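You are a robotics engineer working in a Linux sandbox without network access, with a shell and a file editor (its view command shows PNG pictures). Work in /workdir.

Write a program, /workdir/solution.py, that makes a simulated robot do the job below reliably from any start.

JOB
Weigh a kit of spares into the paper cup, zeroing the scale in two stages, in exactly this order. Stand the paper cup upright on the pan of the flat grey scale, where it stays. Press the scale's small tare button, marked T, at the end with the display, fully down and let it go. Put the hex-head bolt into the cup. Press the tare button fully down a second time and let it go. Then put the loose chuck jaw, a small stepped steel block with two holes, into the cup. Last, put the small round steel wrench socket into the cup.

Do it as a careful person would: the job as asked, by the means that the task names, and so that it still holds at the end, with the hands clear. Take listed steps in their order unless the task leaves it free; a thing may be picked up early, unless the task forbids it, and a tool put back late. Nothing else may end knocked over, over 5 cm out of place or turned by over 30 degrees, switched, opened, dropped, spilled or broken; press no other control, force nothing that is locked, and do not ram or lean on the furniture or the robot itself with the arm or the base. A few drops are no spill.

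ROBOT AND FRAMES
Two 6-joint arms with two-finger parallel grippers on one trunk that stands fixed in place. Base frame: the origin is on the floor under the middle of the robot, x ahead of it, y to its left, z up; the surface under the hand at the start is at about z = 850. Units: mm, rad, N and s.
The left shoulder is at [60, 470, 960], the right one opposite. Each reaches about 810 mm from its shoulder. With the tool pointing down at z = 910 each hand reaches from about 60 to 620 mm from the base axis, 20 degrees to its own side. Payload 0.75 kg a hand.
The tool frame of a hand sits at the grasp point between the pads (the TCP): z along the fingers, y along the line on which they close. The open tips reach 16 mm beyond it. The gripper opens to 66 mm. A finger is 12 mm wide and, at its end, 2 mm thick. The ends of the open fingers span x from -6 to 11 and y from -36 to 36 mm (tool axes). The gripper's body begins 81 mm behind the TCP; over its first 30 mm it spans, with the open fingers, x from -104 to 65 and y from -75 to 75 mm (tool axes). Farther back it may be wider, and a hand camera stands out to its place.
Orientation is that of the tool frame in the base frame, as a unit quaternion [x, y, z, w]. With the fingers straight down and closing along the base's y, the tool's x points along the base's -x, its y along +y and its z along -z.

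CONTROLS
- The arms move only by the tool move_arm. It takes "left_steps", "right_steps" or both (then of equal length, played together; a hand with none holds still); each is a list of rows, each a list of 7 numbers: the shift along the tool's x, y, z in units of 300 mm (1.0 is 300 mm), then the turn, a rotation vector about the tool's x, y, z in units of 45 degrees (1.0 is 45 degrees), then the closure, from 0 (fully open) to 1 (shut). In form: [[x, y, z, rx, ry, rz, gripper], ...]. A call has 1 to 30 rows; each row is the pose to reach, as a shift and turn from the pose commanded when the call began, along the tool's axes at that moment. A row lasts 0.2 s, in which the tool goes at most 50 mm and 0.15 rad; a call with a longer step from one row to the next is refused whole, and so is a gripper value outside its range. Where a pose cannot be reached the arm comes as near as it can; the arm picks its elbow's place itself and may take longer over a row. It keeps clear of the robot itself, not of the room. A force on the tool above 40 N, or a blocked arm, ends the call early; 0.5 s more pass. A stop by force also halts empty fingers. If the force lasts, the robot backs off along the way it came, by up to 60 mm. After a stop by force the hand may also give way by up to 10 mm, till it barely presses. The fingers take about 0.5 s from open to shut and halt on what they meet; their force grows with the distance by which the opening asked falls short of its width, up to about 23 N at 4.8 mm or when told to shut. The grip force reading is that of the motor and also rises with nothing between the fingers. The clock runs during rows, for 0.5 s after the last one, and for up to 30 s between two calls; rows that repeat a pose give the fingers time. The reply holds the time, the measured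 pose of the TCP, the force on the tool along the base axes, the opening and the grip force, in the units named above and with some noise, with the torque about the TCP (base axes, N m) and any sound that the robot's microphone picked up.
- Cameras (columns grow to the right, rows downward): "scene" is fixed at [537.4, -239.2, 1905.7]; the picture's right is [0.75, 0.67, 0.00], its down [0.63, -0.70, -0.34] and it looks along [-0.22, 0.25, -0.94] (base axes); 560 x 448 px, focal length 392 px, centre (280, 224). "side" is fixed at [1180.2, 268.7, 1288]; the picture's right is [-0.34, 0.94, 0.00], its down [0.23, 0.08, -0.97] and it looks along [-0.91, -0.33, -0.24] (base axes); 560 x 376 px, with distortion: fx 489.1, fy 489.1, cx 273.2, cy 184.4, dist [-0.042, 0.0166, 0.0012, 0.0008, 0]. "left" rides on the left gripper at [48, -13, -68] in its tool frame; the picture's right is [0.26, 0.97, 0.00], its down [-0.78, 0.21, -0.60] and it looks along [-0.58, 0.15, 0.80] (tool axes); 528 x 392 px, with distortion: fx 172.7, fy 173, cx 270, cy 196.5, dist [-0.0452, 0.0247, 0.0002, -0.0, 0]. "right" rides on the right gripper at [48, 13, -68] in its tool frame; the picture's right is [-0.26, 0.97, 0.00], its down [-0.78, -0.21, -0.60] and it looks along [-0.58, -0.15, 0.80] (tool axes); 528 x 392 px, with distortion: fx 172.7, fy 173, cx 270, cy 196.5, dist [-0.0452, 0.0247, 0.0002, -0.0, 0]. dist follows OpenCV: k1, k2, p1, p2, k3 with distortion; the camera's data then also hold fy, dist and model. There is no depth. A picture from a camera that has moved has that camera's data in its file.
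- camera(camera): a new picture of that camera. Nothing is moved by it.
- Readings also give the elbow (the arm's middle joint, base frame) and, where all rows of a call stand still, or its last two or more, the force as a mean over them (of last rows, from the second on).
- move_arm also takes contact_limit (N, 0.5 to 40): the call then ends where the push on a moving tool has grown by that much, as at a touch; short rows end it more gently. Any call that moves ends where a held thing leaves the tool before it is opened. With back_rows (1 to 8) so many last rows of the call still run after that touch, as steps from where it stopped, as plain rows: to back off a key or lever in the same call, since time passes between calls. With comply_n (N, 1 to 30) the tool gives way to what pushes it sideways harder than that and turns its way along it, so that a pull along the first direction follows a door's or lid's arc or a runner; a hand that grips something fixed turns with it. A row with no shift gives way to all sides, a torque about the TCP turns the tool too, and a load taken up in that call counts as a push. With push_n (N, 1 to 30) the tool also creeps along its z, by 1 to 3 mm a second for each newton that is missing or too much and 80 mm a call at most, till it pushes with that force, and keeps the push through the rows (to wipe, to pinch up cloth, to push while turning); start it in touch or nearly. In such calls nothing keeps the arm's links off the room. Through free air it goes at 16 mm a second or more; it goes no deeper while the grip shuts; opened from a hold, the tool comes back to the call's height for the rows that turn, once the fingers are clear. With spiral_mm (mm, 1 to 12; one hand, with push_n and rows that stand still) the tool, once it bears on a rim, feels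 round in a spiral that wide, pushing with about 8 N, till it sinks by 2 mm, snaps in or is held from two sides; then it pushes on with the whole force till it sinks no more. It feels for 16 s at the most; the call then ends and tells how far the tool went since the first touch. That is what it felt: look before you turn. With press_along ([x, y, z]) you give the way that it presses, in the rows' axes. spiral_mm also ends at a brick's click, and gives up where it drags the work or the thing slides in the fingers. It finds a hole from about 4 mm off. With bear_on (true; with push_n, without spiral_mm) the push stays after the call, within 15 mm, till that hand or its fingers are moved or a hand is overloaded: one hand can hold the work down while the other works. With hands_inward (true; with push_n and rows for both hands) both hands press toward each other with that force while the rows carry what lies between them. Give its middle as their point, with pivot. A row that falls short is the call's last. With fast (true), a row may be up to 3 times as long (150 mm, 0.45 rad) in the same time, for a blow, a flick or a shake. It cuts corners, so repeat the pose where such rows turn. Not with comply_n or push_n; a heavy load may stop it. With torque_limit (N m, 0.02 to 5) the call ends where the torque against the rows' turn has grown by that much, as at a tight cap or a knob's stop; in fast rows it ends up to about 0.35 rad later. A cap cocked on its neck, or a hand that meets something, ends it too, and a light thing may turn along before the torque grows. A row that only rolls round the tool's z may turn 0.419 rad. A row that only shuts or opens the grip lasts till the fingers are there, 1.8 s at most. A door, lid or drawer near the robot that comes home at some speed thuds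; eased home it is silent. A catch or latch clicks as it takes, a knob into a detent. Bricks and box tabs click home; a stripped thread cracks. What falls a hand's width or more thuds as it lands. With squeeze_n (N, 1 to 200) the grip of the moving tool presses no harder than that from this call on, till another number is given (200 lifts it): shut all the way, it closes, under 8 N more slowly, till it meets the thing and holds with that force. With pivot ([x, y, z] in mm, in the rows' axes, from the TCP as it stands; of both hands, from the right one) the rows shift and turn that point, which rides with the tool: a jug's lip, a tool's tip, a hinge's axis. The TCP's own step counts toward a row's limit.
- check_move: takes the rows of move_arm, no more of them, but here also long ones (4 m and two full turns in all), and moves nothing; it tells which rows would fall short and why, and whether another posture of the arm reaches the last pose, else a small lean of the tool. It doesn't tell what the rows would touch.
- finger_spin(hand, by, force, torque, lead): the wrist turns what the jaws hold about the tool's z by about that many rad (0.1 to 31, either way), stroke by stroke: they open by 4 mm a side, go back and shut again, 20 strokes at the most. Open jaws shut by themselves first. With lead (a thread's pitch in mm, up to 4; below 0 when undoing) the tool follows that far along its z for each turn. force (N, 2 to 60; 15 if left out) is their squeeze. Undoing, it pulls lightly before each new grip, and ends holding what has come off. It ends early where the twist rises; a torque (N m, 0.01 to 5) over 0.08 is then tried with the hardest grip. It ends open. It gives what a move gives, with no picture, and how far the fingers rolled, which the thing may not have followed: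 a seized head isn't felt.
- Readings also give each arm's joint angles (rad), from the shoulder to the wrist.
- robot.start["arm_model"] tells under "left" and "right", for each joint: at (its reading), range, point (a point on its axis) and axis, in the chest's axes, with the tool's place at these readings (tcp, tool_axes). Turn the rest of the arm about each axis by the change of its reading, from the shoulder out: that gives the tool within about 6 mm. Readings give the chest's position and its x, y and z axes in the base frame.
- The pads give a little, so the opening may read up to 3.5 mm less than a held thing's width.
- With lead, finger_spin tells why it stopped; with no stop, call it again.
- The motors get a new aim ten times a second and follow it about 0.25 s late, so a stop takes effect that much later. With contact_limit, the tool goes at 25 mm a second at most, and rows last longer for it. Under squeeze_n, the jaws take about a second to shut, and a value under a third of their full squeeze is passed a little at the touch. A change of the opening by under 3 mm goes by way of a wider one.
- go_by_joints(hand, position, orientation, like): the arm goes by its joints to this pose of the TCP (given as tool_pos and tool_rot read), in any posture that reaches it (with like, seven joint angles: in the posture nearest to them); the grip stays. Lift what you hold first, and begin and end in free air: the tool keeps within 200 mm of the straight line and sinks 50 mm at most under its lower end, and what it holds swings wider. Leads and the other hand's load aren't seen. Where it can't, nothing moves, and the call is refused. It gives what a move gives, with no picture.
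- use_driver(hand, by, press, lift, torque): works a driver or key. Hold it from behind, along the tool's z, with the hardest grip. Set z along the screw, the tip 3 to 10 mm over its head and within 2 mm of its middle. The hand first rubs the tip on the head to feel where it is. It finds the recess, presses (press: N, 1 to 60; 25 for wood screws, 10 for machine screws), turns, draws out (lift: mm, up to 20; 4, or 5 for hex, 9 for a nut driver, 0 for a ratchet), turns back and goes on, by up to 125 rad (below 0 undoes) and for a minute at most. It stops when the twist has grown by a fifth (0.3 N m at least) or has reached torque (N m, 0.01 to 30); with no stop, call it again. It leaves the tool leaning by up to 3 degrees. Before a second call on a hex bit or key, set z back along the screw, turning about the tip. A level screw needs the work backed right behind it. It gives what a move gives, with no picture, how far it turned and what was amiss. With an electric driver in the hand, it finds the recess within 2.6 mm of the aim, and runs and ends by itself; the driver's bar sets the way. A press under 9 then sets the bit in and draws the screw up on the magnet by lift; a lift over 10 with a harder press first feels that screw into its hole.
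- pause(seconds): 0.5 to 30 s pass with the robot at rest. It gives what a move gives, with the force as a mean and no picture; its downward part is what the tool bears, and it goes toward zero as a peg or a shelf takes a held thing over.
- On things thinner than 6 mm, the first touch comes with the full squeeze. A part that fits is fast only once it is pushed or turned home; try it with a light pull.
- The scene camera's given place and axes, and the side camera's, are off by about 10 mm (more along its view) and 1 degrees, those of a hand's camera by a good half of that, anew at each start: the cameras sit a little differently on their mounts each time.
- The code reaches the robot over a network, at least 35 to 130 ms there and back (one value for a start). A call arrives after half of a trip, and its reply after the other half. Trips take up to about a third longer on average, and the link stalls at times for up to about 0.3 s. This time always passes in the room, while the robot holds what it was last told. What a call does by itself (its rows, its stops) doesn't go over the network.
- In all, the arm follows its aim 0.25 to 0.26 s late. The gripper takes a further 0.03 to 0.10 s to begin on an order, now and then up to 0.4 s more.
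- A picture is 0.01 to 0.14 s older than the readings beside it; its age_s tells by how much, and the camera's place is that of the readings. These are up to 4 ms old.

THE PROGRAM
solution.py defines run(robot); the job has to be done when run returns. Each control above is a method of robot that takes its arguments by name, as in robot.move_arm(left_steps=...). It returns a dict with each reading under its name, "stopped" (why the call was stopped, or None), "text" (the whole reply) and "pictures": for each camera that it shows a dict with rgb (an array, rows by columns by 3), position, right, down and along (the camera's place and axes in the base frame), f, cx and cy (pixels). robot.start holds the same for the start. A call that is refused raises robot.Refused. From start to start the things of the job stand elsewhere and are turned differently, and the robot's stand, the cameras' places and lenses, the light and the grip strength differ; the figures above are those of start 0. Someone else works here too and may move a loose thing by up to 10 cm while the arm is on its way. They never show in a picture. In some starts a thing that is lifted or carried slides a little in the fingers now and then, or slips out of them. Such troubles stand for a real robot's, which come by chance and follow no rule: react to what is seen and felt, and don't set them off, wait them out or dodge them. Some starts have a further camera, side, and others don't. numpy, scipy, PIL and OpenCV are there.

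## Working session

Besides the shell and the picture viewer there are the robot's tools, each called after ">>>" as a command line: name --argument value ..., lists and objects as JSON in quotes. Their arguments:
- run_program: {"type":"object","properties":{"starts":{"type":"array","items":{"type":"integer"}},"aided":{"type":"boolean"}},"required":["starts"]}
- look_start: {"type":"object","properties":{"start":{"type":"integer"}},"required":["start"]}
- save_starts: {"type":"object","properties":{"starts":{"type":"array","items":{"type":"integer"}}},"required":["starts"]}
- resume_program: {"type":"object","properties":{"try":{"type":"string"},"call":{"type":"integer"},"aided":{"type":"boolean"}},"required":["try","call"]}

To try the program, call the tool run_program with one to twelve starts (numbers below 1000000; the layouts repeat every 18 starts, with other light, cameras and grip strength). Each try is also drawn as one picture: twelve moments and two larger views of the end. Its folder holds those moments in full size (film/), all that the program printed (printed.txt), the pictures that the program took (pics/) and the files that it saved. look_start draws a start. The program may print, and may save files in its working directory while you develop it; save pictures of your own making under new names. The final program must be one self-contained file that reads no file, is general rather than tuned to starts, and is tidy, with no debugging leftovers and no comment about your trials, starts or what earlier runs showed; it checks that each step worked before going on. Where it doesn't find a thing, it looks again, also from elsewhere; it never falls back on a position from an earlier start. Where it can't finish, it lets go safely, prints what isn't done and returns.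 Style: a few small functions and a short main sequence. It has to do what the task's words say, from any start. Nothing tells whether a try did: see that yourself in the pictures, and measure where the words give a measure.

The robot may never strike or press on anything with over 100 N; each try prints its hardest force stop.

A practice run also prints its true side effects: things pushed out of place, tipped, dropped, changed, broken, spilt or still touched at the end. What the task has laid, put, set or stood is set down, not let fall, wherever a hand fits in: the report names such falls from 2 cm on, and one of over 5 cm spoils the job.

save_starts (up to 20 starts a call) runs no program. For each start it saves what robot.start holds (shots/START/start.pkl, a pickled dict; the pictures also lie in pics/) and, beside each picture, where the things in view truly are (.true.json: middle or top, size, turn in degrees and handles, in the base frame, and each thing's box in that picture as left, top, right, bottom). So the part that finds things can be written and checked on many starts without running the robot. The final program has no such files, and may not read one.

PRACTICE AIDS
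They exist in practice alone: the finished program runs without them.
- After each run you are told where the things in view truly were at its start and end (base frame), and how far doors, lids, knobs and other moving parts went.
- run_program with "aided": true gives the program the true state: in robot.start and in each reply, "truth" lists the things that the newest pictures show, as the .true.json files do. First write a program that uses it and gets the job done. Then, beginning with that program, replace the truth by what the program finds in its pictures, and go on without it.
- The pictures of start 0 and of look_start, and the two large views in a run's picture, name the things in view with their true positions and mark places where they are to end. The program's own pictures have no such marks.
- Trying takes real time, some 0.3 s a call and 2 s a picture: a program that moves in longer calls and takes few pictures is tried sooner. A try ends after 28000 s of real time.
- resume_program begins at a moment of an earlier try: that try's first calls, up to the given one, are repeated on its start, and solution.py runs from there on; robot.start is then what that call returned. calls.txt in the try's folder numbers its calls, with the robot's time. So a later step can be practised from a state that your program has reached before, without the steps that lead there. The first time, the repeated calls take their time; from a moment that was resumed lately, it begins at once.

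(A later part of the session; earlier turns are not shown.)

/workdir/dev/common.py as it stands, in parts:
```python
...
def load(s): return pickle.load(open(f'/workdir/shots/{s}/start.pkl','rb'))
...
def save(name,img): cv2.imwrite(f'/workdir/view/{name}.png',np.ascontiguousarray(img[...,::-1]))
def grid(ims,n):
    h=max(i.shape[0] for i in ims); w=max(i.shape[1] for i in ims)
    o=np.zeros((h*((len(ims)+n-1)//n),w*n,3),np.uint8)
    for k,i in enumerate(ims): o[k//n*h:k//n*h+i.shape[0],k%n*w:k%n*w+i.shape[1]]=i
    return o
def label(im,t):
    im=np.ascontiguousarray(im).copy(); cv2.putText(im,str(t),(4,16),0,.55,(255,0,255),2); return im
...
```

View /workdir/view/a.png

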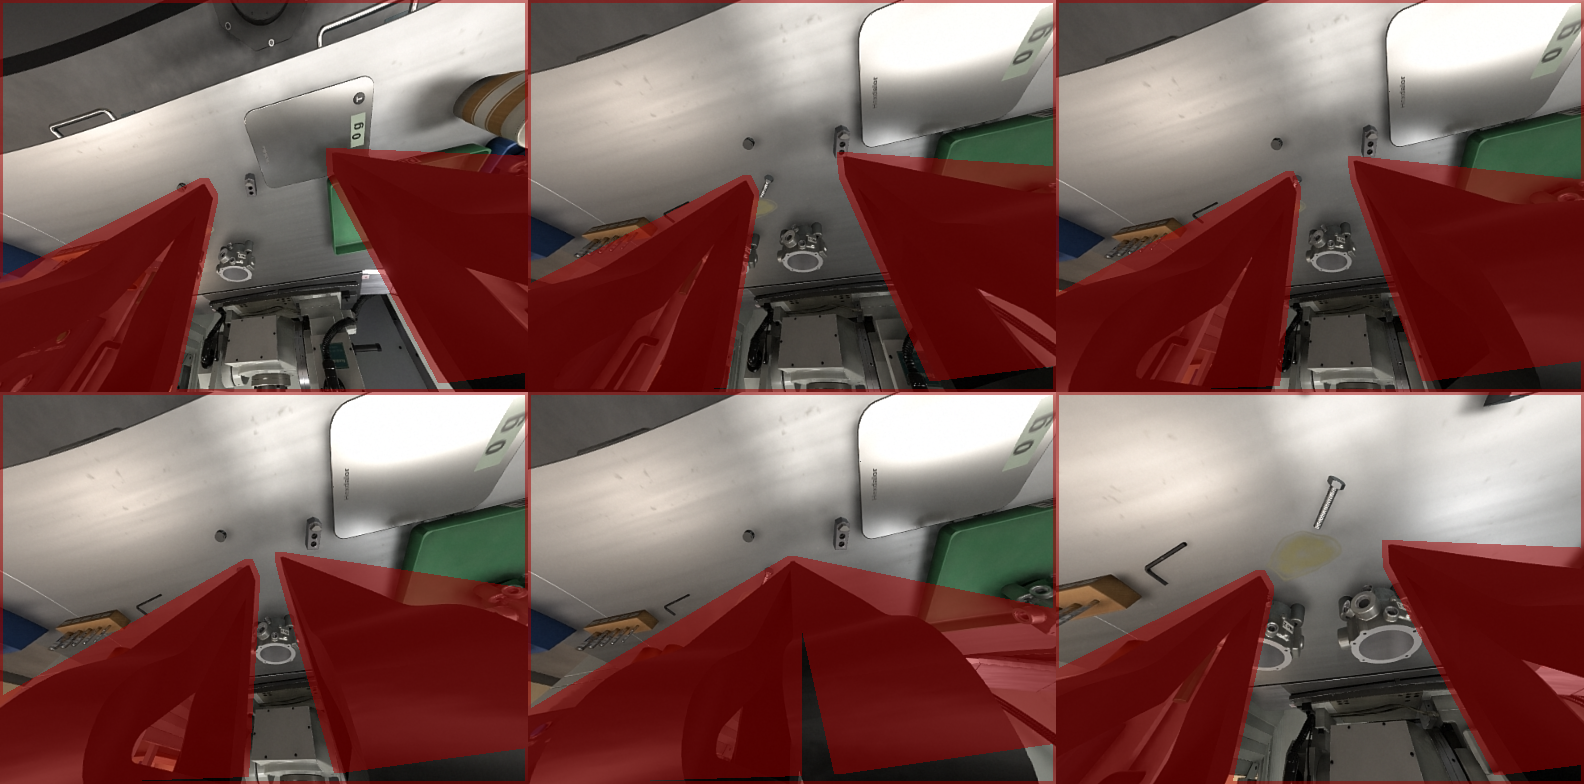

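>>> run_program --starts '[0,2]' --aided true

```text
start 0: the program ran to its end; ended at 108 s after 138 calls; force stops 0; side effects: socket is still touched; paper cup is still touched; picture: runs/005_start0/film.png
truly, at the start (base frame, mm): paper cup middle [423.0, 288.0, 906.0], turned -170.0 degrees; parts scale pan top [416.0, -18.0, 868.0], turned -180.0 degrees; parts scale tare button middle [361.0, 86.0, 869.0], slid to -0.0 (shut 0.0, open 2.0); bolt middle [542.0, -310.0, 859.0], turned -40.0 degrees; spare chuck jaw middle [479.0, -144.0, 868.0], turned -12.0 degrees; socket middle [444.0, -303.0, 864.0], turned 167.0 degrees; parts scale middle [416.0, 0.0, 859.0], turned -180.0 degrees
truly, at the end (base frame, mm): paper cup middle [420.0, -15.0, 915.0], turned 146.0 degrees; parts scale pan top [416.0, -18.0, 868.0], turned -180.0 degrees; parts scale tare button middle [361.0, 86.0, 869.0], slid to -0.0 (shut 0.0, open 2.0); bolt middle [542.0, -310.0, 859.0], turned -40.0 degrees; spare chuck jaw middle [479.0, -144.0, 868.0], turned -12.0 degrees; socket middle [428.0, -7.0, 925.0], turned -168.0 degrees; parts scale middle [416.0, 0.0, 859.0], turned -180.0 degrees; left table drawer middle [432.0, 140.0, 726.0], slid to 0.0 (shut 0.0, open 320.0); parts tray middle [653.0, 175.0, 867.0], turned -90.0 degrees; machined pump housing middle [711.0, 244.0, 898.0], turned -87.0 degrees; machined pump housing middle [713.0, -271.0, 894.0], turned -84.0 degrees; raw casting middle [581.0, 427.0, 898.0], turned -87.0 degrees; red-marked casting middle [580.0, 564.0, 898.0], turned -92.0 degrees
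truly, parts that move: parts scale tare button slides from 0 (shut) to 2 (open) mm: -0 at the start, -0 to 2 on the way, -0 at the end; left table drawer slides from 0 (shut) to 320 (open) mm: 0 at the start, 0 to 0 on the way, 0 at the end; right table drawer slides from 0 (shut) to 320 (open) mm: 0 at the start, 0 to 0 on the way, 0 at the end

start 2: the program ran to its end; ended at 107 s after 138 calls; force stops 0; side effects: socket is still touched; paper cup is still touched; picture: runs/005_start2/film.png
truly, at the start (base frame, mm): paper cup middle [378.0, 148.0, 906.0], turned 12.0 degrees; parts scale pan top [450.0, -157.0, 868.0], turned 180.0 degrees; parts scale tare button middle [395.0, -53.0, 869.0], slid to -0.0 (shut 0.0, open 2.0); bolt middle [447.0, -325.0, 859.0], turned -156.0 degrees; spare chuck jaw middle [323.0, -260.0, 868.0], turned -104.0 degrees; socket middle [371.0, -335.0, 864.0], turned -131.0 degrees; parts scale middle [450.0, -139.0, 859.0], turned 180.0 degrees; red-marked casting middle [614.0, 425.0, 898.0], turned -92.0 degrees
truly, at the end (base frame, mm): paper cup middle [469.0, -173.0, 915.0], turned 12.0 degrees; parts scale tare button middle [395.0, -53.0, 869.0], slid to -0.0 (shut 0.0, open 2.0); bolt middle [447.0, -325.0, 859.0], turned -156.0 degrees; spare chuck jaw middle [323.0, -260.0, 868.0], turned -104.0 degrees; socket middle [466.0, -172.0, 920.0], turned -119.0 degrees; parts scale middle [450.0, -139.0, 859.0], turned -180.0 degrees; left table drawer middle [432.0, 40.0, 726.0], slid to 0.0 (shut 0.0, open 320.0); parts tray middle [687.0, 36.0, 867.0], turned -90.0 degrees; machined pump housing middle [747.0, -410.0, 894.0], turned -84.0 degrees; machined pump housing middle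 [745.0, 105.0, 898.0], turned -87.0 degrees; red-marked casting middle [614.0, 425.0, 898.0], turned -92.0 degrees
truly, parts that move: parts scale tare button slides from 0 (shut) to 2 (open) mm: -0 at the start, -0 to 2 on the way, -0 at the end; left table drawer slides from 0 (shut) to 320 (open) mm: 0 at the start, 0 to 0 on the way, 0 at the end; right table drawer slides from 0 (shut) to 320 (open) mm: 0 at the start, 0 to 0 on the way, 0 at the end
```

```bash
cd /workdir; cat runs/005_start0/notes.txt | cut -c1-200
```

```text
    l to [ 260.  423. 1150.] err [4.4 3.2 3. ] [-1.4  0.8  0. ] F [10.4 -3.   7.5] gap 66.1 t 2.9 #1
    r to [ 260. -423. 1150.] err [ 3.6 -2.9  2.6] [1.4 0.9 0.1] F [9.  2.7 9. ] gap 66.1 t 5.3 #2
  look 0 scene
TRUE parts scale {'centre': [416.0, 0.0, 859.0], 'size': [170.0, 220.0, 18.0], 'yaw': -180.0, 'tilt': 0, 'foot_top_z': [850.0, 868.0]}
    l to [ 373.   57. 1118.] err [-7.3  0.5 -3.9] [ 0.8 -0.8  0.4] F [-11.6  17.4 -13. ] gap 66.1 t 8.4 #4
  look 1
cal left 0.62 [-18.58   8.25  -9.17   0.05]
    l to [ 392.   31. 1054.] err [ 0.4 -0.9 -2.2] [ 0.1  0.  -0.7] F [-16.3  19.6 -11.3] gap 66.1 t 11.8 #6
  look 2
cal left 0.72 [-1.13 -1.59  0.52 -0.01]
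    l to [ 392.   31. 1054.] err [  2.9  -1.9 -13.6] [0.9 0.9 0.7] F [ 2.1 -3.  -2.6] gap 66.1 t 16.6 #8
  look 3
cal left 0.68 [5.7  0.01 1.13 0.  ]
    l to [ 333.  110. 1065.] err [ 4.3  2.1 11.4] [ 0.3  0.1 -1.6] F [ 10.7 -10.9   4.5] gap 66.1 t 20.1 #10
  look 4
cal left 0.68 [1.03 0.98 4.18 0.  ]
    l to [ 400.   21. 1016.] err [-5.7 -0.5  4.3] [-1.  -1.3  1.2] F [-14.9  20.5  -9.1] gap 66.1 t 22.0 #12
  look 5
cal left 0.63 [-2.3   1.41  0.25 -0.  ]
flaws [ 3.3  1.9  0.  -0.2 -3.6 -2.  -0.2] [11.9  7.8 19.2] lens [ 37.7  -8.1 -84. ] [np.float64(0.67), np.float64(0.59), np.float64(0.53), np.float64(0.68), np.float64(0.61)]
lean 19 A [[-0.87  0.44  0.23]
 [ 0.38  0.89 -0.26]
 [-0.32 -0.14 -0.94]]
    !! None ['left hand out of reach, approached as far as the arm can: row 2 (row 2: the arm is stretched; short by 10.0 mm and 0.0 rad)']
    l to [ 396.   20. 1081.] err [ 0.8 -1.6 -8.8] [-0.2  0.2  1.2] F [-7.4  8.5 -3.6] gap 66.1 t 23.5 #14
    l to [ 441.  325. 1054.] err [ 15.8   5.4 -10.2] [ 1.8  3.4 -1.7] F [15.9 -3.7  3.3] gap 66.1 t 26.1 #15
  look 6
    l to [441. 325. 989.] err [-1.7  2.6  4.7] [ 0.2 -0.1 -1. ] F [15.2 -2.7  0.7] gap 34.9 t 28.4 #18
    l to [441. 325. 989.] err [-1.5 -0.3  1.4] [-0.3 -0.5 -0.2] F [12.5 -2.2  3. ] gap 34.9 t 29.2 #19
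    l to [441. 325. 989.] err [-2.   0.2  2.8] [-0.3 -0.3  0.2] F [-8.3  1.5 -4.4] gap 34.9 t 29.9 #20
    l to [441. 325. 989.] err [-1.6 -0.4  2.6] [-0.2 -0.3  0. ] F [-12.3   4.   -3.1] gap 34.9 t 30.8 #21
  look 7
    l to [441. 325. 944.] err [ 1.7 -0.9  4.9] [ 0.  -0.5 -0.3] F [1.1 0.1 6.2] gap 34.9 t 31.9 #23
    l to [441. 325. 944.] err [-0.2 -1.  -0.1] [-0.1  0.2 -0.4] F [ 0.4 -0.3  5.7] gap 34.9 t 32.7 #24
  look 8
gap 3.2 23.3
  look 9
  look 10 scene
TRUE paper cup {'centre': [413.0, 289.0, 909.0], 'size': [90.0, 88.0, 112.0], 'yaw': 173.0, 'tilt': 5, 'foot_top_z': [847.0, 970.0]}
    l to [441. 325. 994.] err [ -0.9   1.1 -17.9] [0.7 2.1 0.3] F [ 2.1 -1.8 -8.4] gap 3.2 t 35.3 #29
    l to [441. 325. 994.] err [0.4 0.9 0.8] [ 0.2 -0.1  0.3] F [ 4.8  0.4 -5.6] gap 3.2 t 36.1 #30
  look 11 scene
TRUE paper cup {'centre': [413.0, 292.0, 959.0], 'size': [90.0, 88.0, 112.0], 'yaw': 174.0, 'tilt': 5, 'foot_top_z': [898.0, 1021.0]}
  look 12
    l to [449.   6. 992.] err [-12.3  -6.2   8.4] [-1.6 -3.6  1.2] F [-16.5  17.9  -7.5] gap 3.2 t 39.0 #33
    l to [449.   6. 992.] err [-0.6 -1.7 -1.6] [0.4 0.  0. ] F [-17.8  17.7  -8.3] gap 3.2 t 39.8 #34
    l to [449.   6. 992.] err [ 0.3 -1.6 -3.2] [ 0.1  0.4 -0.1] F [ 6.2 -7.3  5.7] gap 3.2 t 40.6 #35
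  look 13 scene
TRUE paper cup {'centre': [417.0, -17.0, 959.0], 'size': [90.0, 88.0, 112.0], 'yaw': 146.0, 'tilt': 5, 'foot_top_z': [897.0, 1020.0]}
  look 14
  look 15 side
    l to [449.   6. 962.] err [ 1.5  2.3 -6.8] [0.5 0.6 0.2] F [ 18.4 -16.6   8.5] gap 3.2 t 42.0 #39
    l to [449.   6. 962.] err [ 1.   1.7 -6.9] [ 0.7  0.3 -0.2] F [ 6.7 -3.   0.1] gap 3.2 t 42.8 #40
  look 16 scene
TRUE paper cup {'centre': [417.0, -14.0, 926.0], 'size': [90.0, 88.0, 112.0], 'yaw': 146.0, 'tilt': 4, 'foot_top_z': [866.0, 987.0]}
  look 17
  look 18 scene
TRUE paper cup {'centre': [417.0, -18.0, 924.0], 'size': [90.0, 88.0, 112.0], 'yaw': 147.0, 'tilt': 0, 'foot_top_z': [868.0, 980.0]}
    l to [ 443.   30. 1048.] err [ 1.3 -2.  -4.2] [0.6 0.7 0.6] F [ 15.  -15.    3.4] gap 30.2 t 45.7 #45
  look 19 scene
TRUE paper cup {'centre': [417.0, -18.0, 924.0], 'size': [90.0, 88.0, 112.0], 'yaw': 147.0, 'tilt': 0, 'foot_top_z': [868.0, 980.0]}
  look 20
    l to [ 327.  129. 1021.] err [ 6.9  3.8 14.5] [-1.2 -0.7 -1.3] F [ 10.4 -12.    2.8] gap 30.2 t 47.5 #48
  look 21
    l to [348. 102. 927.] err [-3.8 -0.5 16.4] [-1.7 -0.8 -1.2] F [0.2 0.8 4.9] gap 0.0 t 50.2 #51
  look 22
    l to [361.  86. 886.] err [-7.   1.7 -4.9] [ 0.3  0.8 -0.6] F [-8.2 10.8  0. ] gap 0.0 t 51.4 #53
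    l to [361.  86. 886.] err [ 0.8 -1.9 -1.3] [ 0.  -0.2  0.2] F [-9.4 11.6 -0.9] gap 0.0 t 52.1 #54
    l to [361.  86. 886.] err [ 2.2 -0.5 -2.1] [ 0.2 -0.1  0.3] F [-1.9  0.4  2.2] gap 0.0 t 52.9 #55
    l to [361.  86. 886.] err [ 1.8 -0.8 -2.1] [ 0.2 -0.1 -0. ] F [ 4.6 -5.1  0.7] gap 0.0 t 53.7 #56
  look 23
    l to [361.  86. 876.] err [-1.2  0.8  2.8] [-0.2  0.1 -0.2] F [ 4.3 -5.5  3.2] gap 0.0 t 54.9 #58
  look 24 scene
TRUE parts scale tare button {'centre': [361.0, 86.0, 869.0], 'handles': [[361.0, 86.0, 871.0]], 'moves': 'slides', 'axis': [0.0, 0.0, -1.0], 'now': -0.0, 'shut_open': [0.0, 2.0]}
    l to [361.  86. 871.] err [ 0.1 -0.8  5.8] [-0.7 -0.2 -0. ] F [-2.1  2.5  6.4] gap 0.0 t 55.8 #60
  look 25 scene
TRUE parts scale tare button {'centre': [361.0, 86.0, 868.0], 'handles': [[361.0, 86.0, 870.0]], 'moves': 'slides', 'axis': [0.0, 0.0, -1.0], 'now': 0.7, 'shut_open': [0.0, 2.0]}
    !! None ['heard: click']
    l to [361.  86. 868.] err [ 1.3 -1.7  7.1] [-0.7 -0.7 -0.1] F [-3.2  2.3 12.3] gap 0.0 t 56.8 #62
  look 26 scene
TRUE parts scale tare button {'centre': [361.0, 86.0, 867.0], 'handles': [[361.0, 86.0, 868.0]], 'moves': 'slides', 'axis': [0.0, 0.0, -1.0], 'now': 2.0, 'shut_open': [0.0, 2.0]}
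    l to [361.  86. 868.] err [ 1.1 -1.9  7.1] [-0.7 -0.6 -0.1] F [-6.4  6.4 18.2] gap 0.0 t 57.7 #64
  look 27 scene
TRUE parts scale tare button {'centre': [361.0, 86.0, 867.0], 'handles': [[361.0, 86.0, 868.0]], 'moves': 'slides', 'axis': [0.0, 0.0, -1.0], 'now': 2.0, 'shut_open': [0.0, 2.0]}
    l to [361.  86. 868.] err [ 0.9 -2.   7.1] [-0.7 -0.6 -0.1] F [-11.1  12.6  21.2] gap 0.0 t 58.5 #66
  look 28 scene
TRUE parts scale tare button {'centre': [361.0, 86.0, 867.0], 'handles': [[361.0, 86.0, 868.0]], 'moves': 'slides', 'axis': [0.0, 0.0, -1.0], 'now': 2.0, 'shut_open': [0.0, 2.0]}
    l to [361.  86. 868.] err [ 1.6 -2.5  7.8] [-0.8 -0.7 -0.1] F [-12.   12.9  26. ] gap 0.0 t 59.4 #68
  look 29 scene
TRUE parts scale tare button {'centre': [361.0, 86.0, 867.0], 'handles': [[361.0, 86.0, 868.0]], 'moves': 'slides', 'axis': [0.0, 0.0, -1.0], 'now': 2.0, 'shut_open': [0.0, 2.0]}
  look 30
    l to [336. 118. 984.] err [  2.7   6.3 -46.8] [5.  3.2 0.9] F [ 0.8 -1.5 -7.4] gap 0.0 t 61.0 #71
  look 31
    l to [ 260.  423. 1150.] err [19.8 16.7  5.7] [-0.5  2.1  2.5] F [ 2.  -1.4 -6.2] gap 0.0 t 64.0 #73
    r to [ 373.  -57. 1118.] err [-3.5 -0.6 -7.4] [-0.9 -0.5 -0.7] F [-14.1 -19.9 -14.9] gap 66.1 t 67.0 #74
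  look 32
cal right 0.62 [-14.42  -9.45  -3.84  -0.  ]
    r to [ 392.  -31. 1054.] err [-1.7  0.8 -0.3] [-0.5 -0.2  0.6] F [-18.  -21.6 -13.1] gap 66.1 t 70.0 #76
  look 33
cal right 0.53 [ 1.27  1.35  1.52 -0.01]
    r to [ 392.  -31. 1054.] err [  1.6   2.2 -11.9] [-0.8  0.7  0.5] F [-0.3  0.9 -3. ] gap 66.1 t 74.9 #78
  look 34
cal right 0.74 [-2.27  1.79 -0.78 -0.  ]
    r to [ 333. -110. 1065.] err [-2.6  2.8 14.5] [-0.2 -0.2 -0.4] F [ 7.9 12.1  5.4] gap 66.1 t 78.2 #80
  look 35
cal right 0.67 [ 2.23 -1.49  4.65 -0.01]
    r to [ 399.  -23. 1015.] err [-3.1 -3.8  0.3] [ 0.5 -1.3 -0.1] F [-15.  -18.4  -9.5] gap 66.1 t 80.0 #82
  look 36
cal right 0.56 [-0.63 -3.29 -0.04 -0.  ]
flaws [ 1.7  2.5  0.  -0.2 -2.8 -2.6  1.7] [-2.1 -4.4 22. ] lens [ 43.8  13.1 -78. ] [np.float64(0.66), np.float64(0.54), np.float64(0.7), np.float64(0.65), np.float64(0.54)]
  look 37 scene
TRUE socket {'centre': [444.0, -303.0, 864.0], 'size': [26.0, 23.0, 28.0], 'yaw': 167.0, 'tilt': 0, 'foot_top_z': [850.0, 878.0]}
    r to [ 444. -303. 1000.] err [ 8.9 -2.1 -8.7] [-1.3  2.2  0.3] F [16.5  7.9  1.5] gap 66.1 t 82.9 #85
  look 38
    r to [ 444. -303.  890.] err [-0.9 -4.7 16.4] [ 0.6 -1.6  0.7] F [3.3 1.2 6.6] gap 66.1 t 84.3 #87
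    r to [ 444. -303.  890.] err [-4.6 -0.3 -5.1] [-0.   0.4  0.2] F [-11.3  -4.6   0.7] gap 66.1 t 85.1 #88
    r to [ 444. -303.  890.] err [-0.6  2.4 -0.8] [ 0.1  0.1 -0.1] F [-11.3  -5.2  -1. ] gap 66.1 t 86.0 #89
    r to [ 444. -303.  890.] err [-0.1  0.8 -1.6] [ 0.   0.3 -0.1] F [-9.4 -2.1 -0.5] gap 66.1 t 86.8 #90
  look 39
    r to [ 444. -303.  856.] err [3.6 1.  7.3] [ 0.4 -0.6  0.1] F [2.3 2.9 5.7] gap 66.1 t 87.7 #92
    r to [ 444. -303.  856.] err [-0.5 -0.9 -0.6] [ 0.3 -0.3  0.2] F [2.8 1.5 7.6] gap 66.1 t 88.5 #93
  look 40
gap 22.5 22.7
  look 41
  look 42 scene
TRUE socket {'centre': [445.0, -306.0, 864.0], 'size': [26.0, 23.0, 28.0], 'yaw': 165.0, 'tilt': 0, 'foot_top_z': [850.0, 878.0]}
    r to [ 444. -303. 1040.] err [  5.2   1.9 -21.9] [-1.2  2.3 -1.2] F [ 0.3 -1.7 -8.2] gap 22.5 t 92.1 #98
  look 43
  look 44 scene
TRUE socket {'centre': [443.0, -301.0, 1029.0], 'size': [26.0, 23.0, 28.0], 'yaw': 164.0, 'tilt': 3, 'foot_top_z': [1014.0, 1044.0]}
  look 45 scene
TRUE paper cup {'centre': [417.0, -17.0, 924.0], 'size': [90.0, 88.0, 112.0], 'yaw': 147.0, 'tilt': 0, 'foot_top_z': [868.0, 980.0]}
lean 13
    r to [ 417.  -17. 1030.] err [-7.4  8.5 14.5] [ 1.5 -2.1 -1.2] F [-17.8 -23.  -12.7] gap 22.5 t 94.8 #102
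    r to [415. -19. 999.] err [ -0.7   1.5 -16.8] [-1.5  0.7  0.5] F [17.9 23.1  6.7] gap 22.5 t 95.7 #103
    r to [415. -19. 999.] err [ 0.4  0.  -7.5] [-0.6  0.3  0.3] F [ 5.1  7.5 -5.1] gap 22.5 t 96.5 #104
    r to [415. -19. 999.] err [ 0.4 -0.5  2. ] [ 0.3 -0.1  0.1] F [14.7 19.9  4.1] gap 22.5 t 97.3 #105
  look 46
    r to [418. -16. 960.] err [ 0.1 -0.8 11.6] [ 0.9 -0.5 -0. ] F [12.7 16.4  6.5] gap 22.5 t 99.0 #107
  look 47 scene
TRUE paper cup {'centre': [417.0, -17.0, 924.0], 'size': [90.0, 88.0, 112.0], 'yaw': 147.0, 'tilt': 0, 'foot_top_z': [868.0, 980.0]}
  look 48
  look 49 side
    r to [421. -12. 940.] err [ 0.5 -0.  16.4] [ 1.5 -0.9 -0. ] F [2.9 3.3 6.3] gap 22.5 t 100.7 #111
  look 50 scene
TRUE paper cup {'centre': [417.0, -17.0, 924.0], 'size': [90.0, 88.0, 112.0], 'yaw': 147.0, 'tilt': 0, 'foot_top_z': [868.0, 980.0]}
  look 51
  look 52 side
    r to [422. -10. 931.] err [-0.9 -0.7  0.2] [-0.2 -0.2  0.2] F [2.8 1.8 6.8] gap 22.5 t 102.2 #115
  look 53 scene
TRUE paper cup {'centre': [417.0, -19.0, 924.0], 'size': [90.0, 88.0, 112.0], 'yaw': 147.0, 'tilt': 0, 'foot_top_z': [868.0, 981.0]}
  look 54
  look 55 side
    r to [423.  -9. 925.] err [-0.8 -0.6  2.4] [-0.1 -0.2  0.1] F [-13.  -16.2   3.9] gap 22.5 t 103.3 #119
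  look 56 scene
TRUE paper cup {'centre': [417.0, -19.0, 923.0], 'size': [90.0, 88.0, 112.0], 'yaw': 147.0, 'tilt': 0, 'foot_top_z': [866.0, 979.0]}
  look 57
  look 58 side
    r to [424.  -8. 919.] err [-0.5  0.8  3.5] [ 0.2 -0.3  0.2] F [-6.5 -7.7  8. ] gap 22.5 t 104.3 #123
  look 59 scene
TRUE paper cup {'centre': [417.0, -18.0, 921.0], 'size': [90.0, 88.0, 112.0], 'yaw': 146.0, 'tilt': 0, 'foot_top_z': [864.0, 977.0]}
  look 60
  look 61 side
    r to [425.  -7. 913.] err [1.7 1.7 6.1] [ 0.7 -0.7  0.1] F [-13.7 -16.4   7.9] gap 22.5 t 105.4 #127
  look 62 scene
TRUE paper cup {'centre': [419.0, -16.0, 919.0], 'size': [90.0, 88.0, 112.0], 'yaw': 146.0, 'tilt': 1, 'foot_top_z': [863.0, 976.0]}
  look 63
  look 64 side
    r to [425.  -6. 907.] err [2.1 0.3 7.4] [ 0.6 -0.5 -0. ] F [-2.6 -3.1 17. ] gap 22.3 t 106.7 #131
  look 65 scene
TRUE paper cup {'centre': [419.0, -16.0, 917.0], 'size': [90.0, 88.0, 112.0], 'yaw': 146.0, 'tilt': 1, 'foot_top_z': [860.0, 974.0]}
  look 66
  look 67 side
    r to [426.  -5. 901.] err [2.  0.2 9.4] [ 0.7 -0.6 -0.1] F [-10.8 -12.8  18.6] gap 22.3 t 108.0 #135
  look 68 scene
TRUE paper cup {'centre': [420.0, -15.0, 916.0], 'size': [90.0, 88.0, 112.0], 'yaw': 146.0, 'tilt': 1, 'foot_top_z': [859.0, 973.0]}
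  look 69
  look 70 side
real 323 cpu 9
```

View /workdir/runs/005_start0/film.png

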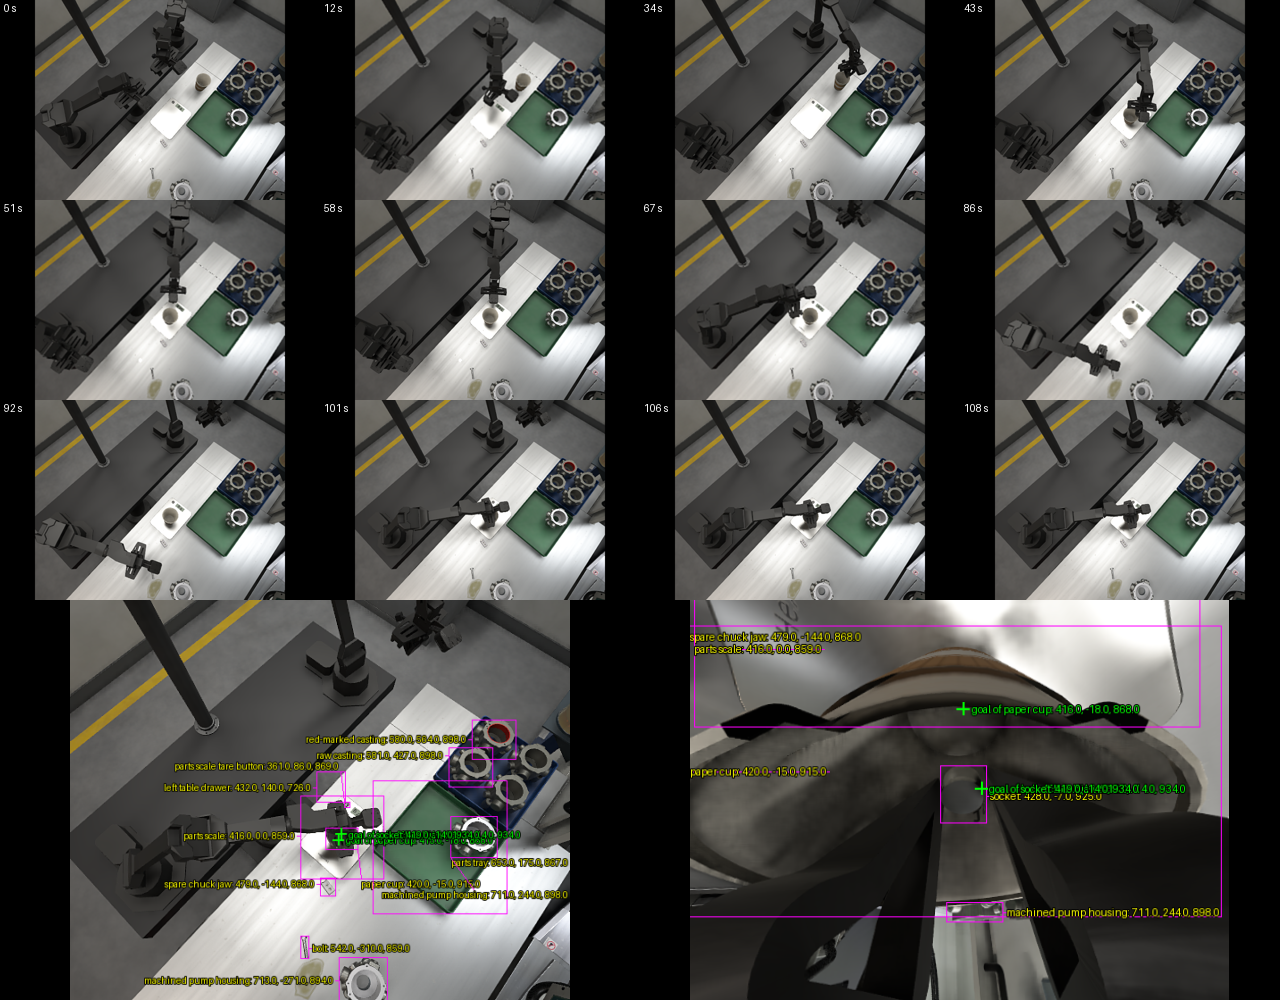

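```bash
cd /workdir/dev; cat > show.py <<'E'
from common import *
import sys
def LOG(run): return pickle.load(open(f'/workdir/runs/{run}/log.pkl','rb'))
if __name__=='__main__':
    L=LOG(sys.argv[1])['log']; ims=[]
    for i in sys.argv[2:]:
        im=(255*(L[int(i)]['pic']['rgb']/255)**.7).astype('u1'); ims.append(label(im,i))
    save('a',grid(ims,3))
E
python3 show.py 005_start0 8 9 15 20 21 31 39 40 41 43 54 55; grep -v "look" ../runs/005_start2/notes.txt | cut -c1-170 | sed -e "s/'size.*'yaw'//" -e "s/'handles.*'now'//"
```

```text
    l to [ 260.  423. 1150.] err [ 1.3  0.5 -0.4] [0.4 0.6 0.2] F [ 9.7 -1.7 11.1] gap 66.0 t 1.3 #1
    r to [ 260. -423. 1150.] err [ 1.2 -1.1  1.5] [0.6 0.7 0.2] F [ 8.2  2.1 10.6] gap 66.0 t 2.7 #2
TRUE parts scale {'centre': [450.0, -139.0, 859.0], : 180.0, 'tilt': 0, 'foot_top_z': [850.0, 868.0]}
    l to [ 382.  -33. 1095.] err [-5.2 -1.8 -9. ] [ 1.7 -1.1  0.3] F [-14.   22.7 -13. ] gap 66.0 t 6.2 #4
cal left 0.82 [ 8.14 13.18 -9.63 -0.  ]
    l to [ 399.  -59. 1033.] err [-2.3 -2.9  2.1] [-0.1 -0.3 -0.7] F [-5.9  9.3 -0.8] gap 66.0 t 9.3 #6
cal left 0.85 [-1.19 -0.1   0.1   0.01]
    l to [ 399.  -59. 1033.] err [ 2.7  0.1 -9.8] [0.1 0.8 0.8] F [ 0.3 -1.6  0.5] gap 66.0 t 14.1 #8
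cal left 0.87 [ 2.61  0.55 -0.07  0.  ]
    l to [ 376.  -23. 1065.] err [ 2.9 -1.1 -8.7] [ 1.4  0.  -0.1] F [ 13.8 -20.9   6.9] gap 66.0 t 17.1 #10
cal left 0.81 [ 0.63  1.32  0.65 -0.  ]
    l to [410. -76. 998.] err [-2.6  3.4 15.9] [-1.6 -0.7 -0.1] F [-16.8  25.  -10.3] gap 66.0 t 18.8 #12
cal left 0.77 [ 0.37  1.17 -0.68  0.01]
flaws [-0.6  0.6 -0.  -0.8  2.3 -0.3 -0.7] [-2.4 -1.2  6.3] lens [ 41.5 -21.8 -92.5] [np.float64(0.88), np.float64(0.81), np.float64(0.84), np.float64(0.82), np.float64(0
lean 56 A [[-0.47  0.7   0.53]
 [ 0.32  0.7  -0.64]
 [-0.82 -0.14 -0.55]]
    !! None ['left hand out of reach, approached as far as the arm can: row 2 (row 2: the arm is stretched; short by 11.0 mm and 0.0 rad)']
    l to [ 407.  -73. 1074.] err [-0.6 -0.1 -4. ] [-0.5 -0.5 -0.6] F [-4.5  5.8 -0.2] gap 66.0 t 20.4 #14
    l to [ 407.  177. 1054.] err [ 6.8 -1.5 -5.3] [0.3 0.4 1.9] F [13.  -8.3  2.4] gap 66.0 t 23.2 #15
    l to [407. 177. 989.] err [ 0.4  1.3 13.9] [-0.4 -1.5 -0. ] F [ 1.6 -1.7  5.1] gap 35.0 t 25.6 #18
    l to [407. 177. 989.] err [ 1.2  2.2 -1.9] [-0.2 -0.1  0.9] F [ 0.  -1.3  4.2] gap 35.0 t 26.5 #19
    l to [407. 177. 989.] err [-1.4  2.2 -5.2] [0.3 0.6 0.4] F [-6.2  4.6  1.4] gap 35.0 t 27.3 #20
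    l to [407. 177. 989.] err [-1.6 -0.1 -3.8] [ 0.1  0.2 -0.3] F [-11.5   6.2   0.3] gap 35.0 t 28.1 #21
    l to [407. 177. 944.] err [ 6.1 -3.   9.6] [-0.2 -0.8 -0.2] F [ 1.1 -2.5  5.5] gap 35.0 t 29.2 #23
    l to [407. 177. 944.] err [ 1.5  3.1 -1.5] [-0.1  0.1  0.8] F [ 1.4 -2.3  3.7] gap 35.0 t 30.1 #24
gap 7.0 25.4
TRUE paper cup {'centre': [370.0, 163.0, 912.0], : 5.0, 'tilt': 15, 'foot_top_z': [843.0, 980.0]}
    l to [407. 177. 994.] err [ -6.9  -0.4 -20.9] [ 1.6  1.9 -0.3] F [ 0.9  0.2 -6.1] gap 5.7 t 32.7 #29
    l to [407. 177. 994.] err [-0.8 -2.7 -0.4] [ 0.4 -0.1 -0.8] F [-1.8 -1.1 -8. ] gap 5.7 t 33.5 #30
TRUE paper cup {'centre': [377.0, 156.0, 960.0], : 9.0, 'tilt': 18, 'foot_top_z': [887.0, 1033.0]}
    l to [ 485. -135.  992.] err [ 1.1  3.2 19.2] [-0.6 -0.8 -1.2] F [-18.4  24.5  -6.1] gap 5.6 t 36.3 #33
    l to [ 485. -135.  992.] err [ 1.2 -2.3  4.7] [-0.7 -0.3 -0.1] F [-2.   3.9  3.1] gap 5.6 t 37.1 #34
    l to [ 485. -135.  992.] err [ 1.6 -0.6 -2.4] [ 0.2 -0.2  0.3] F [ 3.8 -3.7  4.7] gap 5.6 t 37.9 #35
TRUE paper cup {'centre': [452.0, -152.0, 961.0], : -2.0, 'tilt': 19, 'foot_top_z': [887.0, 1034.0]}
    l to [ 485. -135.  962.] err [-2.2 -0.7  4.9] [0.  0.4 0.1] F [ 4.2 -5.   5.7] gap 5.6 t 39.4 #39
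    l to [ 485. -135.  962.] err [-0.4 -2.3  0.7] [-0.3 -0.2  0.1] F [ 4.2 -5.1  6.8] gap 5.6 t 40.2 #40
TRUE paper cup {'centre': [451.0, -154.0, 934.0], : -2.0, 'tilt': 20, 'foot_top_z': [860.0, 1007.0]}
TRUE paper cup {'centre': [462.0, -156.0, 929.0], : 12.0, 'tilt': 12, 'foot_top_z': [863.0, 995.0]}
    l to [ 459.  -83. 1021.] err [  1.2  -1.9 -24.2] [1.2 1.1 0. ] F [ 16.  -18.6   0.1] gap 29.6 t 43.4 #45
TRUE paper cup {'centre': [469.0, -174.0, 924.0], : 12.0, 'tilt': 0, 'foot_top_z': [868.0, 980.0]}
    l to [ 365.   -7. 1021.] err [-3.8 -1.3 -4.8] [ 0.3  0.4 -0.7] F [-1.1  3.6 -8.7] gap 29.6 t 45.4 #48
    l to [384. -36. 927.] err [-2.  -2.1 19.9] [-1.5 -0.8 -0.1] F [-8.  12.8 -1.7] gap 0.0 t 48.0 #51
    l to [395. -53. 886.] err [-0.2  0.3 -2.1] [0.  0.1 0.3] F [-14.7  22.5  -1.7] gap 0.0 t 49.1 #53
    l to [395. -53. 886.] err [ 0.2 -0.3 -1.7] [0.  0.1 0.3] F [-15.3  23.8  -2.3] gap 0.0 t 49.9 #54
    l to [395. -53. 886.] err [ 0.8  0.2 -1.2] [ 0.1  0.  -0.2] F [-14.3  22.4  -3. ] gap 0.0 t 50.7 #55
    l to [395. -53. 886.] err [ 0.9  1.1 -0.6] [ 0.3  0.2 -0.1] F [-14.2  21.3  -3.2] gap 0.0 t 51.5 #56
    l to [395. -53. 876.] err [ 3.4 -1.6  6.7] [-0.7 -0.6  0. ] F [ 4.3 -6.6  6.3] gap 0.0 t 52.8 #58
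TRUE parts scale tare button {'centre': [395.0, -53.0, 869.0], : -0.0, 'shut_open': 
    l to [395. -53. 871.] err [2.2 0.6 3.1] [-0.4 -0.5  0.5] F [ 5.3 -6.8  4.9] gap 0.0 t 53.9 #60
TRUE parts scale tare button {'centre': [395.0, -53.0, 868.0], : 0.7, 'shut_open': [
    !! None ['heard: click']
    l to [395. -53. 868.] err [1.7 0.4 3.7] [-0.3 -0.4  0.1] F [-5.9 10.6  4.9] gap 0.0 t 54.8 #62
TRUE parts scale tare button {'centre': [395.0, -53.0, 867.0], : 2.0, 'shut_open': [
    l to [395. -53. 868.] err [1.4 0.2 3.7] [-0.3 -0.3  0.1] F [-1.4  5.5 10.5] gap 0.0 t 55.7 #64
TRUE parts scale tare button {'centre': [395.0, -53.0, 867.0], : 2.0, 'shut_open': [
    l to [395. -53. 868.] err [2.  0.4 4.5] [-0.2 -0.3 -0. ] F [-5.8 15.6  8.8] gap 0.0 t 56.6 #66
TRUE parts scale tare button {'centre': [395.0, -53.0, 867.0], : 2.0, 'shut_open': [
    l to [395. -53. 868.] err [ 1.3 -0.1  4.5] [-0.4 -0.1 -0.1] F [ 0.5  3.9 13.5] gap 0.0 t 57.5 #68
TRUE parts scale tare button {'centre': [395.0, -53.0, 867.0], : 2.0, 'shut_open': [
    l to [373. -18. 984.] err [ -7.5  -4.8 -40.4] [ 2.7  2.4 -0.5] F [ 14.1 -21.6   1.9] gap 0.0 t 59.1 #71
    l to [ 260.  423. 1150.] err [3.1 5.2 4.4] [-2.5 -1.3 -1.2] F [-0.2 -1.2 -9.2] gap 0.0 t 63.0 #73
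    r to [ 426. -160. 1126.] err [-3.2 -4.5 -5.7] [-0.8 -0.7 -0.4] F [-14.7 -14.2 -14.5] gap 66.0 t 65.4 #74
cal right 0.73 [ 11.05 -21.22  -2.65   0.04]
    r to [ 445. -143. 1058.] err [1.4 1.6 3.6] [ 0.3 -0.5 -0.9] F [3.7 2.6 6.9] gap 66.0 t 68.5 #76
cal right 0.72 [ 1.42 -2.62  0.99 -0.01]
    r to [ 442. -145. 1058.] err [  3.    5.4 -19.9] [-1.6  1.8  0.9] F [22.6 20.6 10. ] gap 66.0 t 73.3 #78
cal right 0.69 [-2.27  1.59  0.26  0.  ]
    r to [ 345. -228. 1065.] err [  5.3 -10.5  15.5] [ 3.8  2.3 -0.6] F [6.1 8.2 5.6] gap 66.0 t 76.6 #80
cal right 0.71 [-3.2  -3.67 12.09  0.  ]
    r to [ 450. -139. 1018.] err [-4.4 -3.5 -1.1] [-0.3 -1.7  0.5] F [-16.7 -14.8  -8.6] gap 66.0 t 78.8 #82
cal right 0.70 [ 0.06 -1.52  0.58  0.01]
flaws [-1.4  0.6  0.  -1.   4.4 -0.2  2.3] [-2.9 -4.   2.4] lens [ 45.9  14.8 -76.4] [np.float64(0.72), np.float64(0.69), np.float64(0.66), np.float64(0.76), np.float64(0
TRUE socket {'centre': [371.0, -335.0, 864.0], : -131.0, 'tilt': 0, 'foot_top_z': [850.0, 878.0]}
    r to [ 371. -335. 1000.] err [ 7.5  7.  -1.9] [-0.   0.1 -1.1] F [13.2  7.2  3.2] gap 66.0 t 81.2 #85
    r to [ 371. -335.  890.] err [ 2.  -0.6  8.9] [ 0.3 -1.7 -1.8] F [2.1 1.4 6.8] gap 66.0 t 82.7 #87
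    r to [ 371. -335.  890.] err [-0.3  0.3 -0.2] [ 0.2 -0.3 -0.2] F [-0.3  0.2  4.3] gap 66.0 t 83.5 #88
    r to [ 371. -335.  890.] err [-0.4  0.2 -0.9] [ 0.1 -0.2  0.4] F [-2.2 -1.   2.5] gap 66.0 t 84.3 #89
    r to [ 371. -335.  890.] err [-2.3 -2.8 -2.5] [-0.6  0.5 -0.1] F [-11.   -6.4  -2.6] gap 66.0 t 85.1 #90
    r to [ 371. -335.  856.] err [3.1 0.1 3.6] [-0.1 -0.3 -0.4] F [ 2.6 -0.6  5.4] gap 66.0 t 86.1 #92
    r to [ 371. -335.  856.] err [1.7 1.  0.1] [-0.1  0.  -0.2] F [ 0.9 -1.3  4.1] gap 66.0 t 86.9 #93
gap 23.3 26.0
TRUE socket {'centre': [370.0, -333.0, 864.0], : -131.0, 'tilt': 0, 'foot_top_z': [850.0, 878.0]}
    r to [ 371. -335. 1040.] err [ -4.4   1.7 -11.6] [0.2 2.4 2.4] F [-0.3  1.1 -7.6] gap 23.3 t 90.3 #98
TRUE socket {'centre': [367.0, -333.0, 1038.0], : -129.0, 'tilt': 2, 'foot_top_z': [1024.0, 1053.0]}
TRUE paper cup {'centre': [469.0, -174.0, 924.0], : 12.0, 'tilt': 0, 'foot_top_z': [868.0, 980.0]}
lean 0
    r to [ 469. -174. 1030.] err [ 2.  -8.6  9.8] [ 0.  -0.6  1. ] F [-19.  -15.  -11.1] gap 23.3 t 92.4 #102
    r to [ 467. -176. 1000.] err [ 3.3  2.4 -0.6] [-0.3 -0.   0.1] F [11.   7.2  6.5] gap 23.3 t 93.4 #103
    r to [ 467. -176. 1000.] err [ 0.3  2.6 -8.3] [-0.4  1.   0.1] F [18.1 14.6  5.3] gap 23.3 t 94.3 #104
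    r to [ 467. -176. 1000.] err [-1.3  0.9 -4.3] [-0.1  0.4  0. ] F [21.6 17.3  6.4] gap 23.3 t 95.1 #105
    r to [ 467. -176.  960.] err [-1.4  0.4  0.7] [-0.1  0.2 -0.5] F [20.2 15.2  3.8] gap 23.3 t 96.8 #107
TRUE paper cup {'centre': [469.0, -174.0, 924.0], : 12.0, 'tilt': 0, 'foot_top_z': [868.0, 980.0]}
    r to [ 467. -176.  940.] err [-0.3  0.6  3.1] [ 0.2 -0.4 -0.7] F [12.5  9.9  1.4] gap 23.3 t 98.3 #111
TRUE paper cup {'centre': [469.0, -174.0, 924.0], : 12.0, 'tilt': 0, 'foot_top_z': [868.0, 980.0]}
    r to [ 467. -176.  930.] err [ 0.8 -1.2  4.8] [ 0.4 -0.5 -0.4] F [12.2  9.7  3.5] gap 23.3 t 99.7 #115
TRUE paper cup {'centre': [469.0, -174.0, 924.0], : 12.0, 'tilt': 0, 'foot_top_z': [868.0, 980.0]}
    r to [ 467. -176.  924.] err [ 2.8 -0.4 10.8] [ 0.7 -1.1  0. ] F [3.6 2.1 5.7] gap 23.3 t 101.0 #119
TRUE paper cup {'centre': [469.0, -174.0, 924.0], : 12.0, 'tilt': 0, 'foot_top_z': [868.0, 980.0]}
    r to [ 467. -176.  918.] err [1.2 0.3 7.6] [ 0.5 -0.7 -0.1] F [ 9.5  5.4 14.9] gap 23.2 t 102.4 #123
TRUE paper cup {'centre': [469.0, -173.0, 922.0], : 12.0, 'tilt': 0, 'foot_top_z': [866.0, 979.0]}
    r to [ 467. -176.  912.] err [0.4 1.1 6.8] [ 0.3 -0.6 -0.2] F [ 3.8  1.6 16.4] gap 23.2 t 103.8 #127
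TRUE paper cup {'centre': [469.0, -173.0, 919.0], : 12.0, 'tilt': 1, 'foot_top_z': [862.0, 976.0]}
    r to [ 467. -176.  906.] err [0.2 2.  5.6] [ 0.4 -0.8 -0.2] F [ 5.9  4.9 21.1] gap 23.2 t 105.1 #131
TRUE paper cup {'centre': [469.0, -173.0, 916.0], : 12.0, 'tilt': 1, 'foot_top_z': [859.0, 973.0]}
    r to [ 467. -176.  900.] err [0.6 2.5 9.7] [ 0.6 -0.9 -0.2] F [-12.   -8.7  21.9] gap 23.2 t 106.5 #135
TRUE paper cup {'centre': [469.0, -173.0, 915.0], : 12.0, 'tilt': 1, 'foot_top_z': [858.0, 972.0]}
real 319 cpu 8
```

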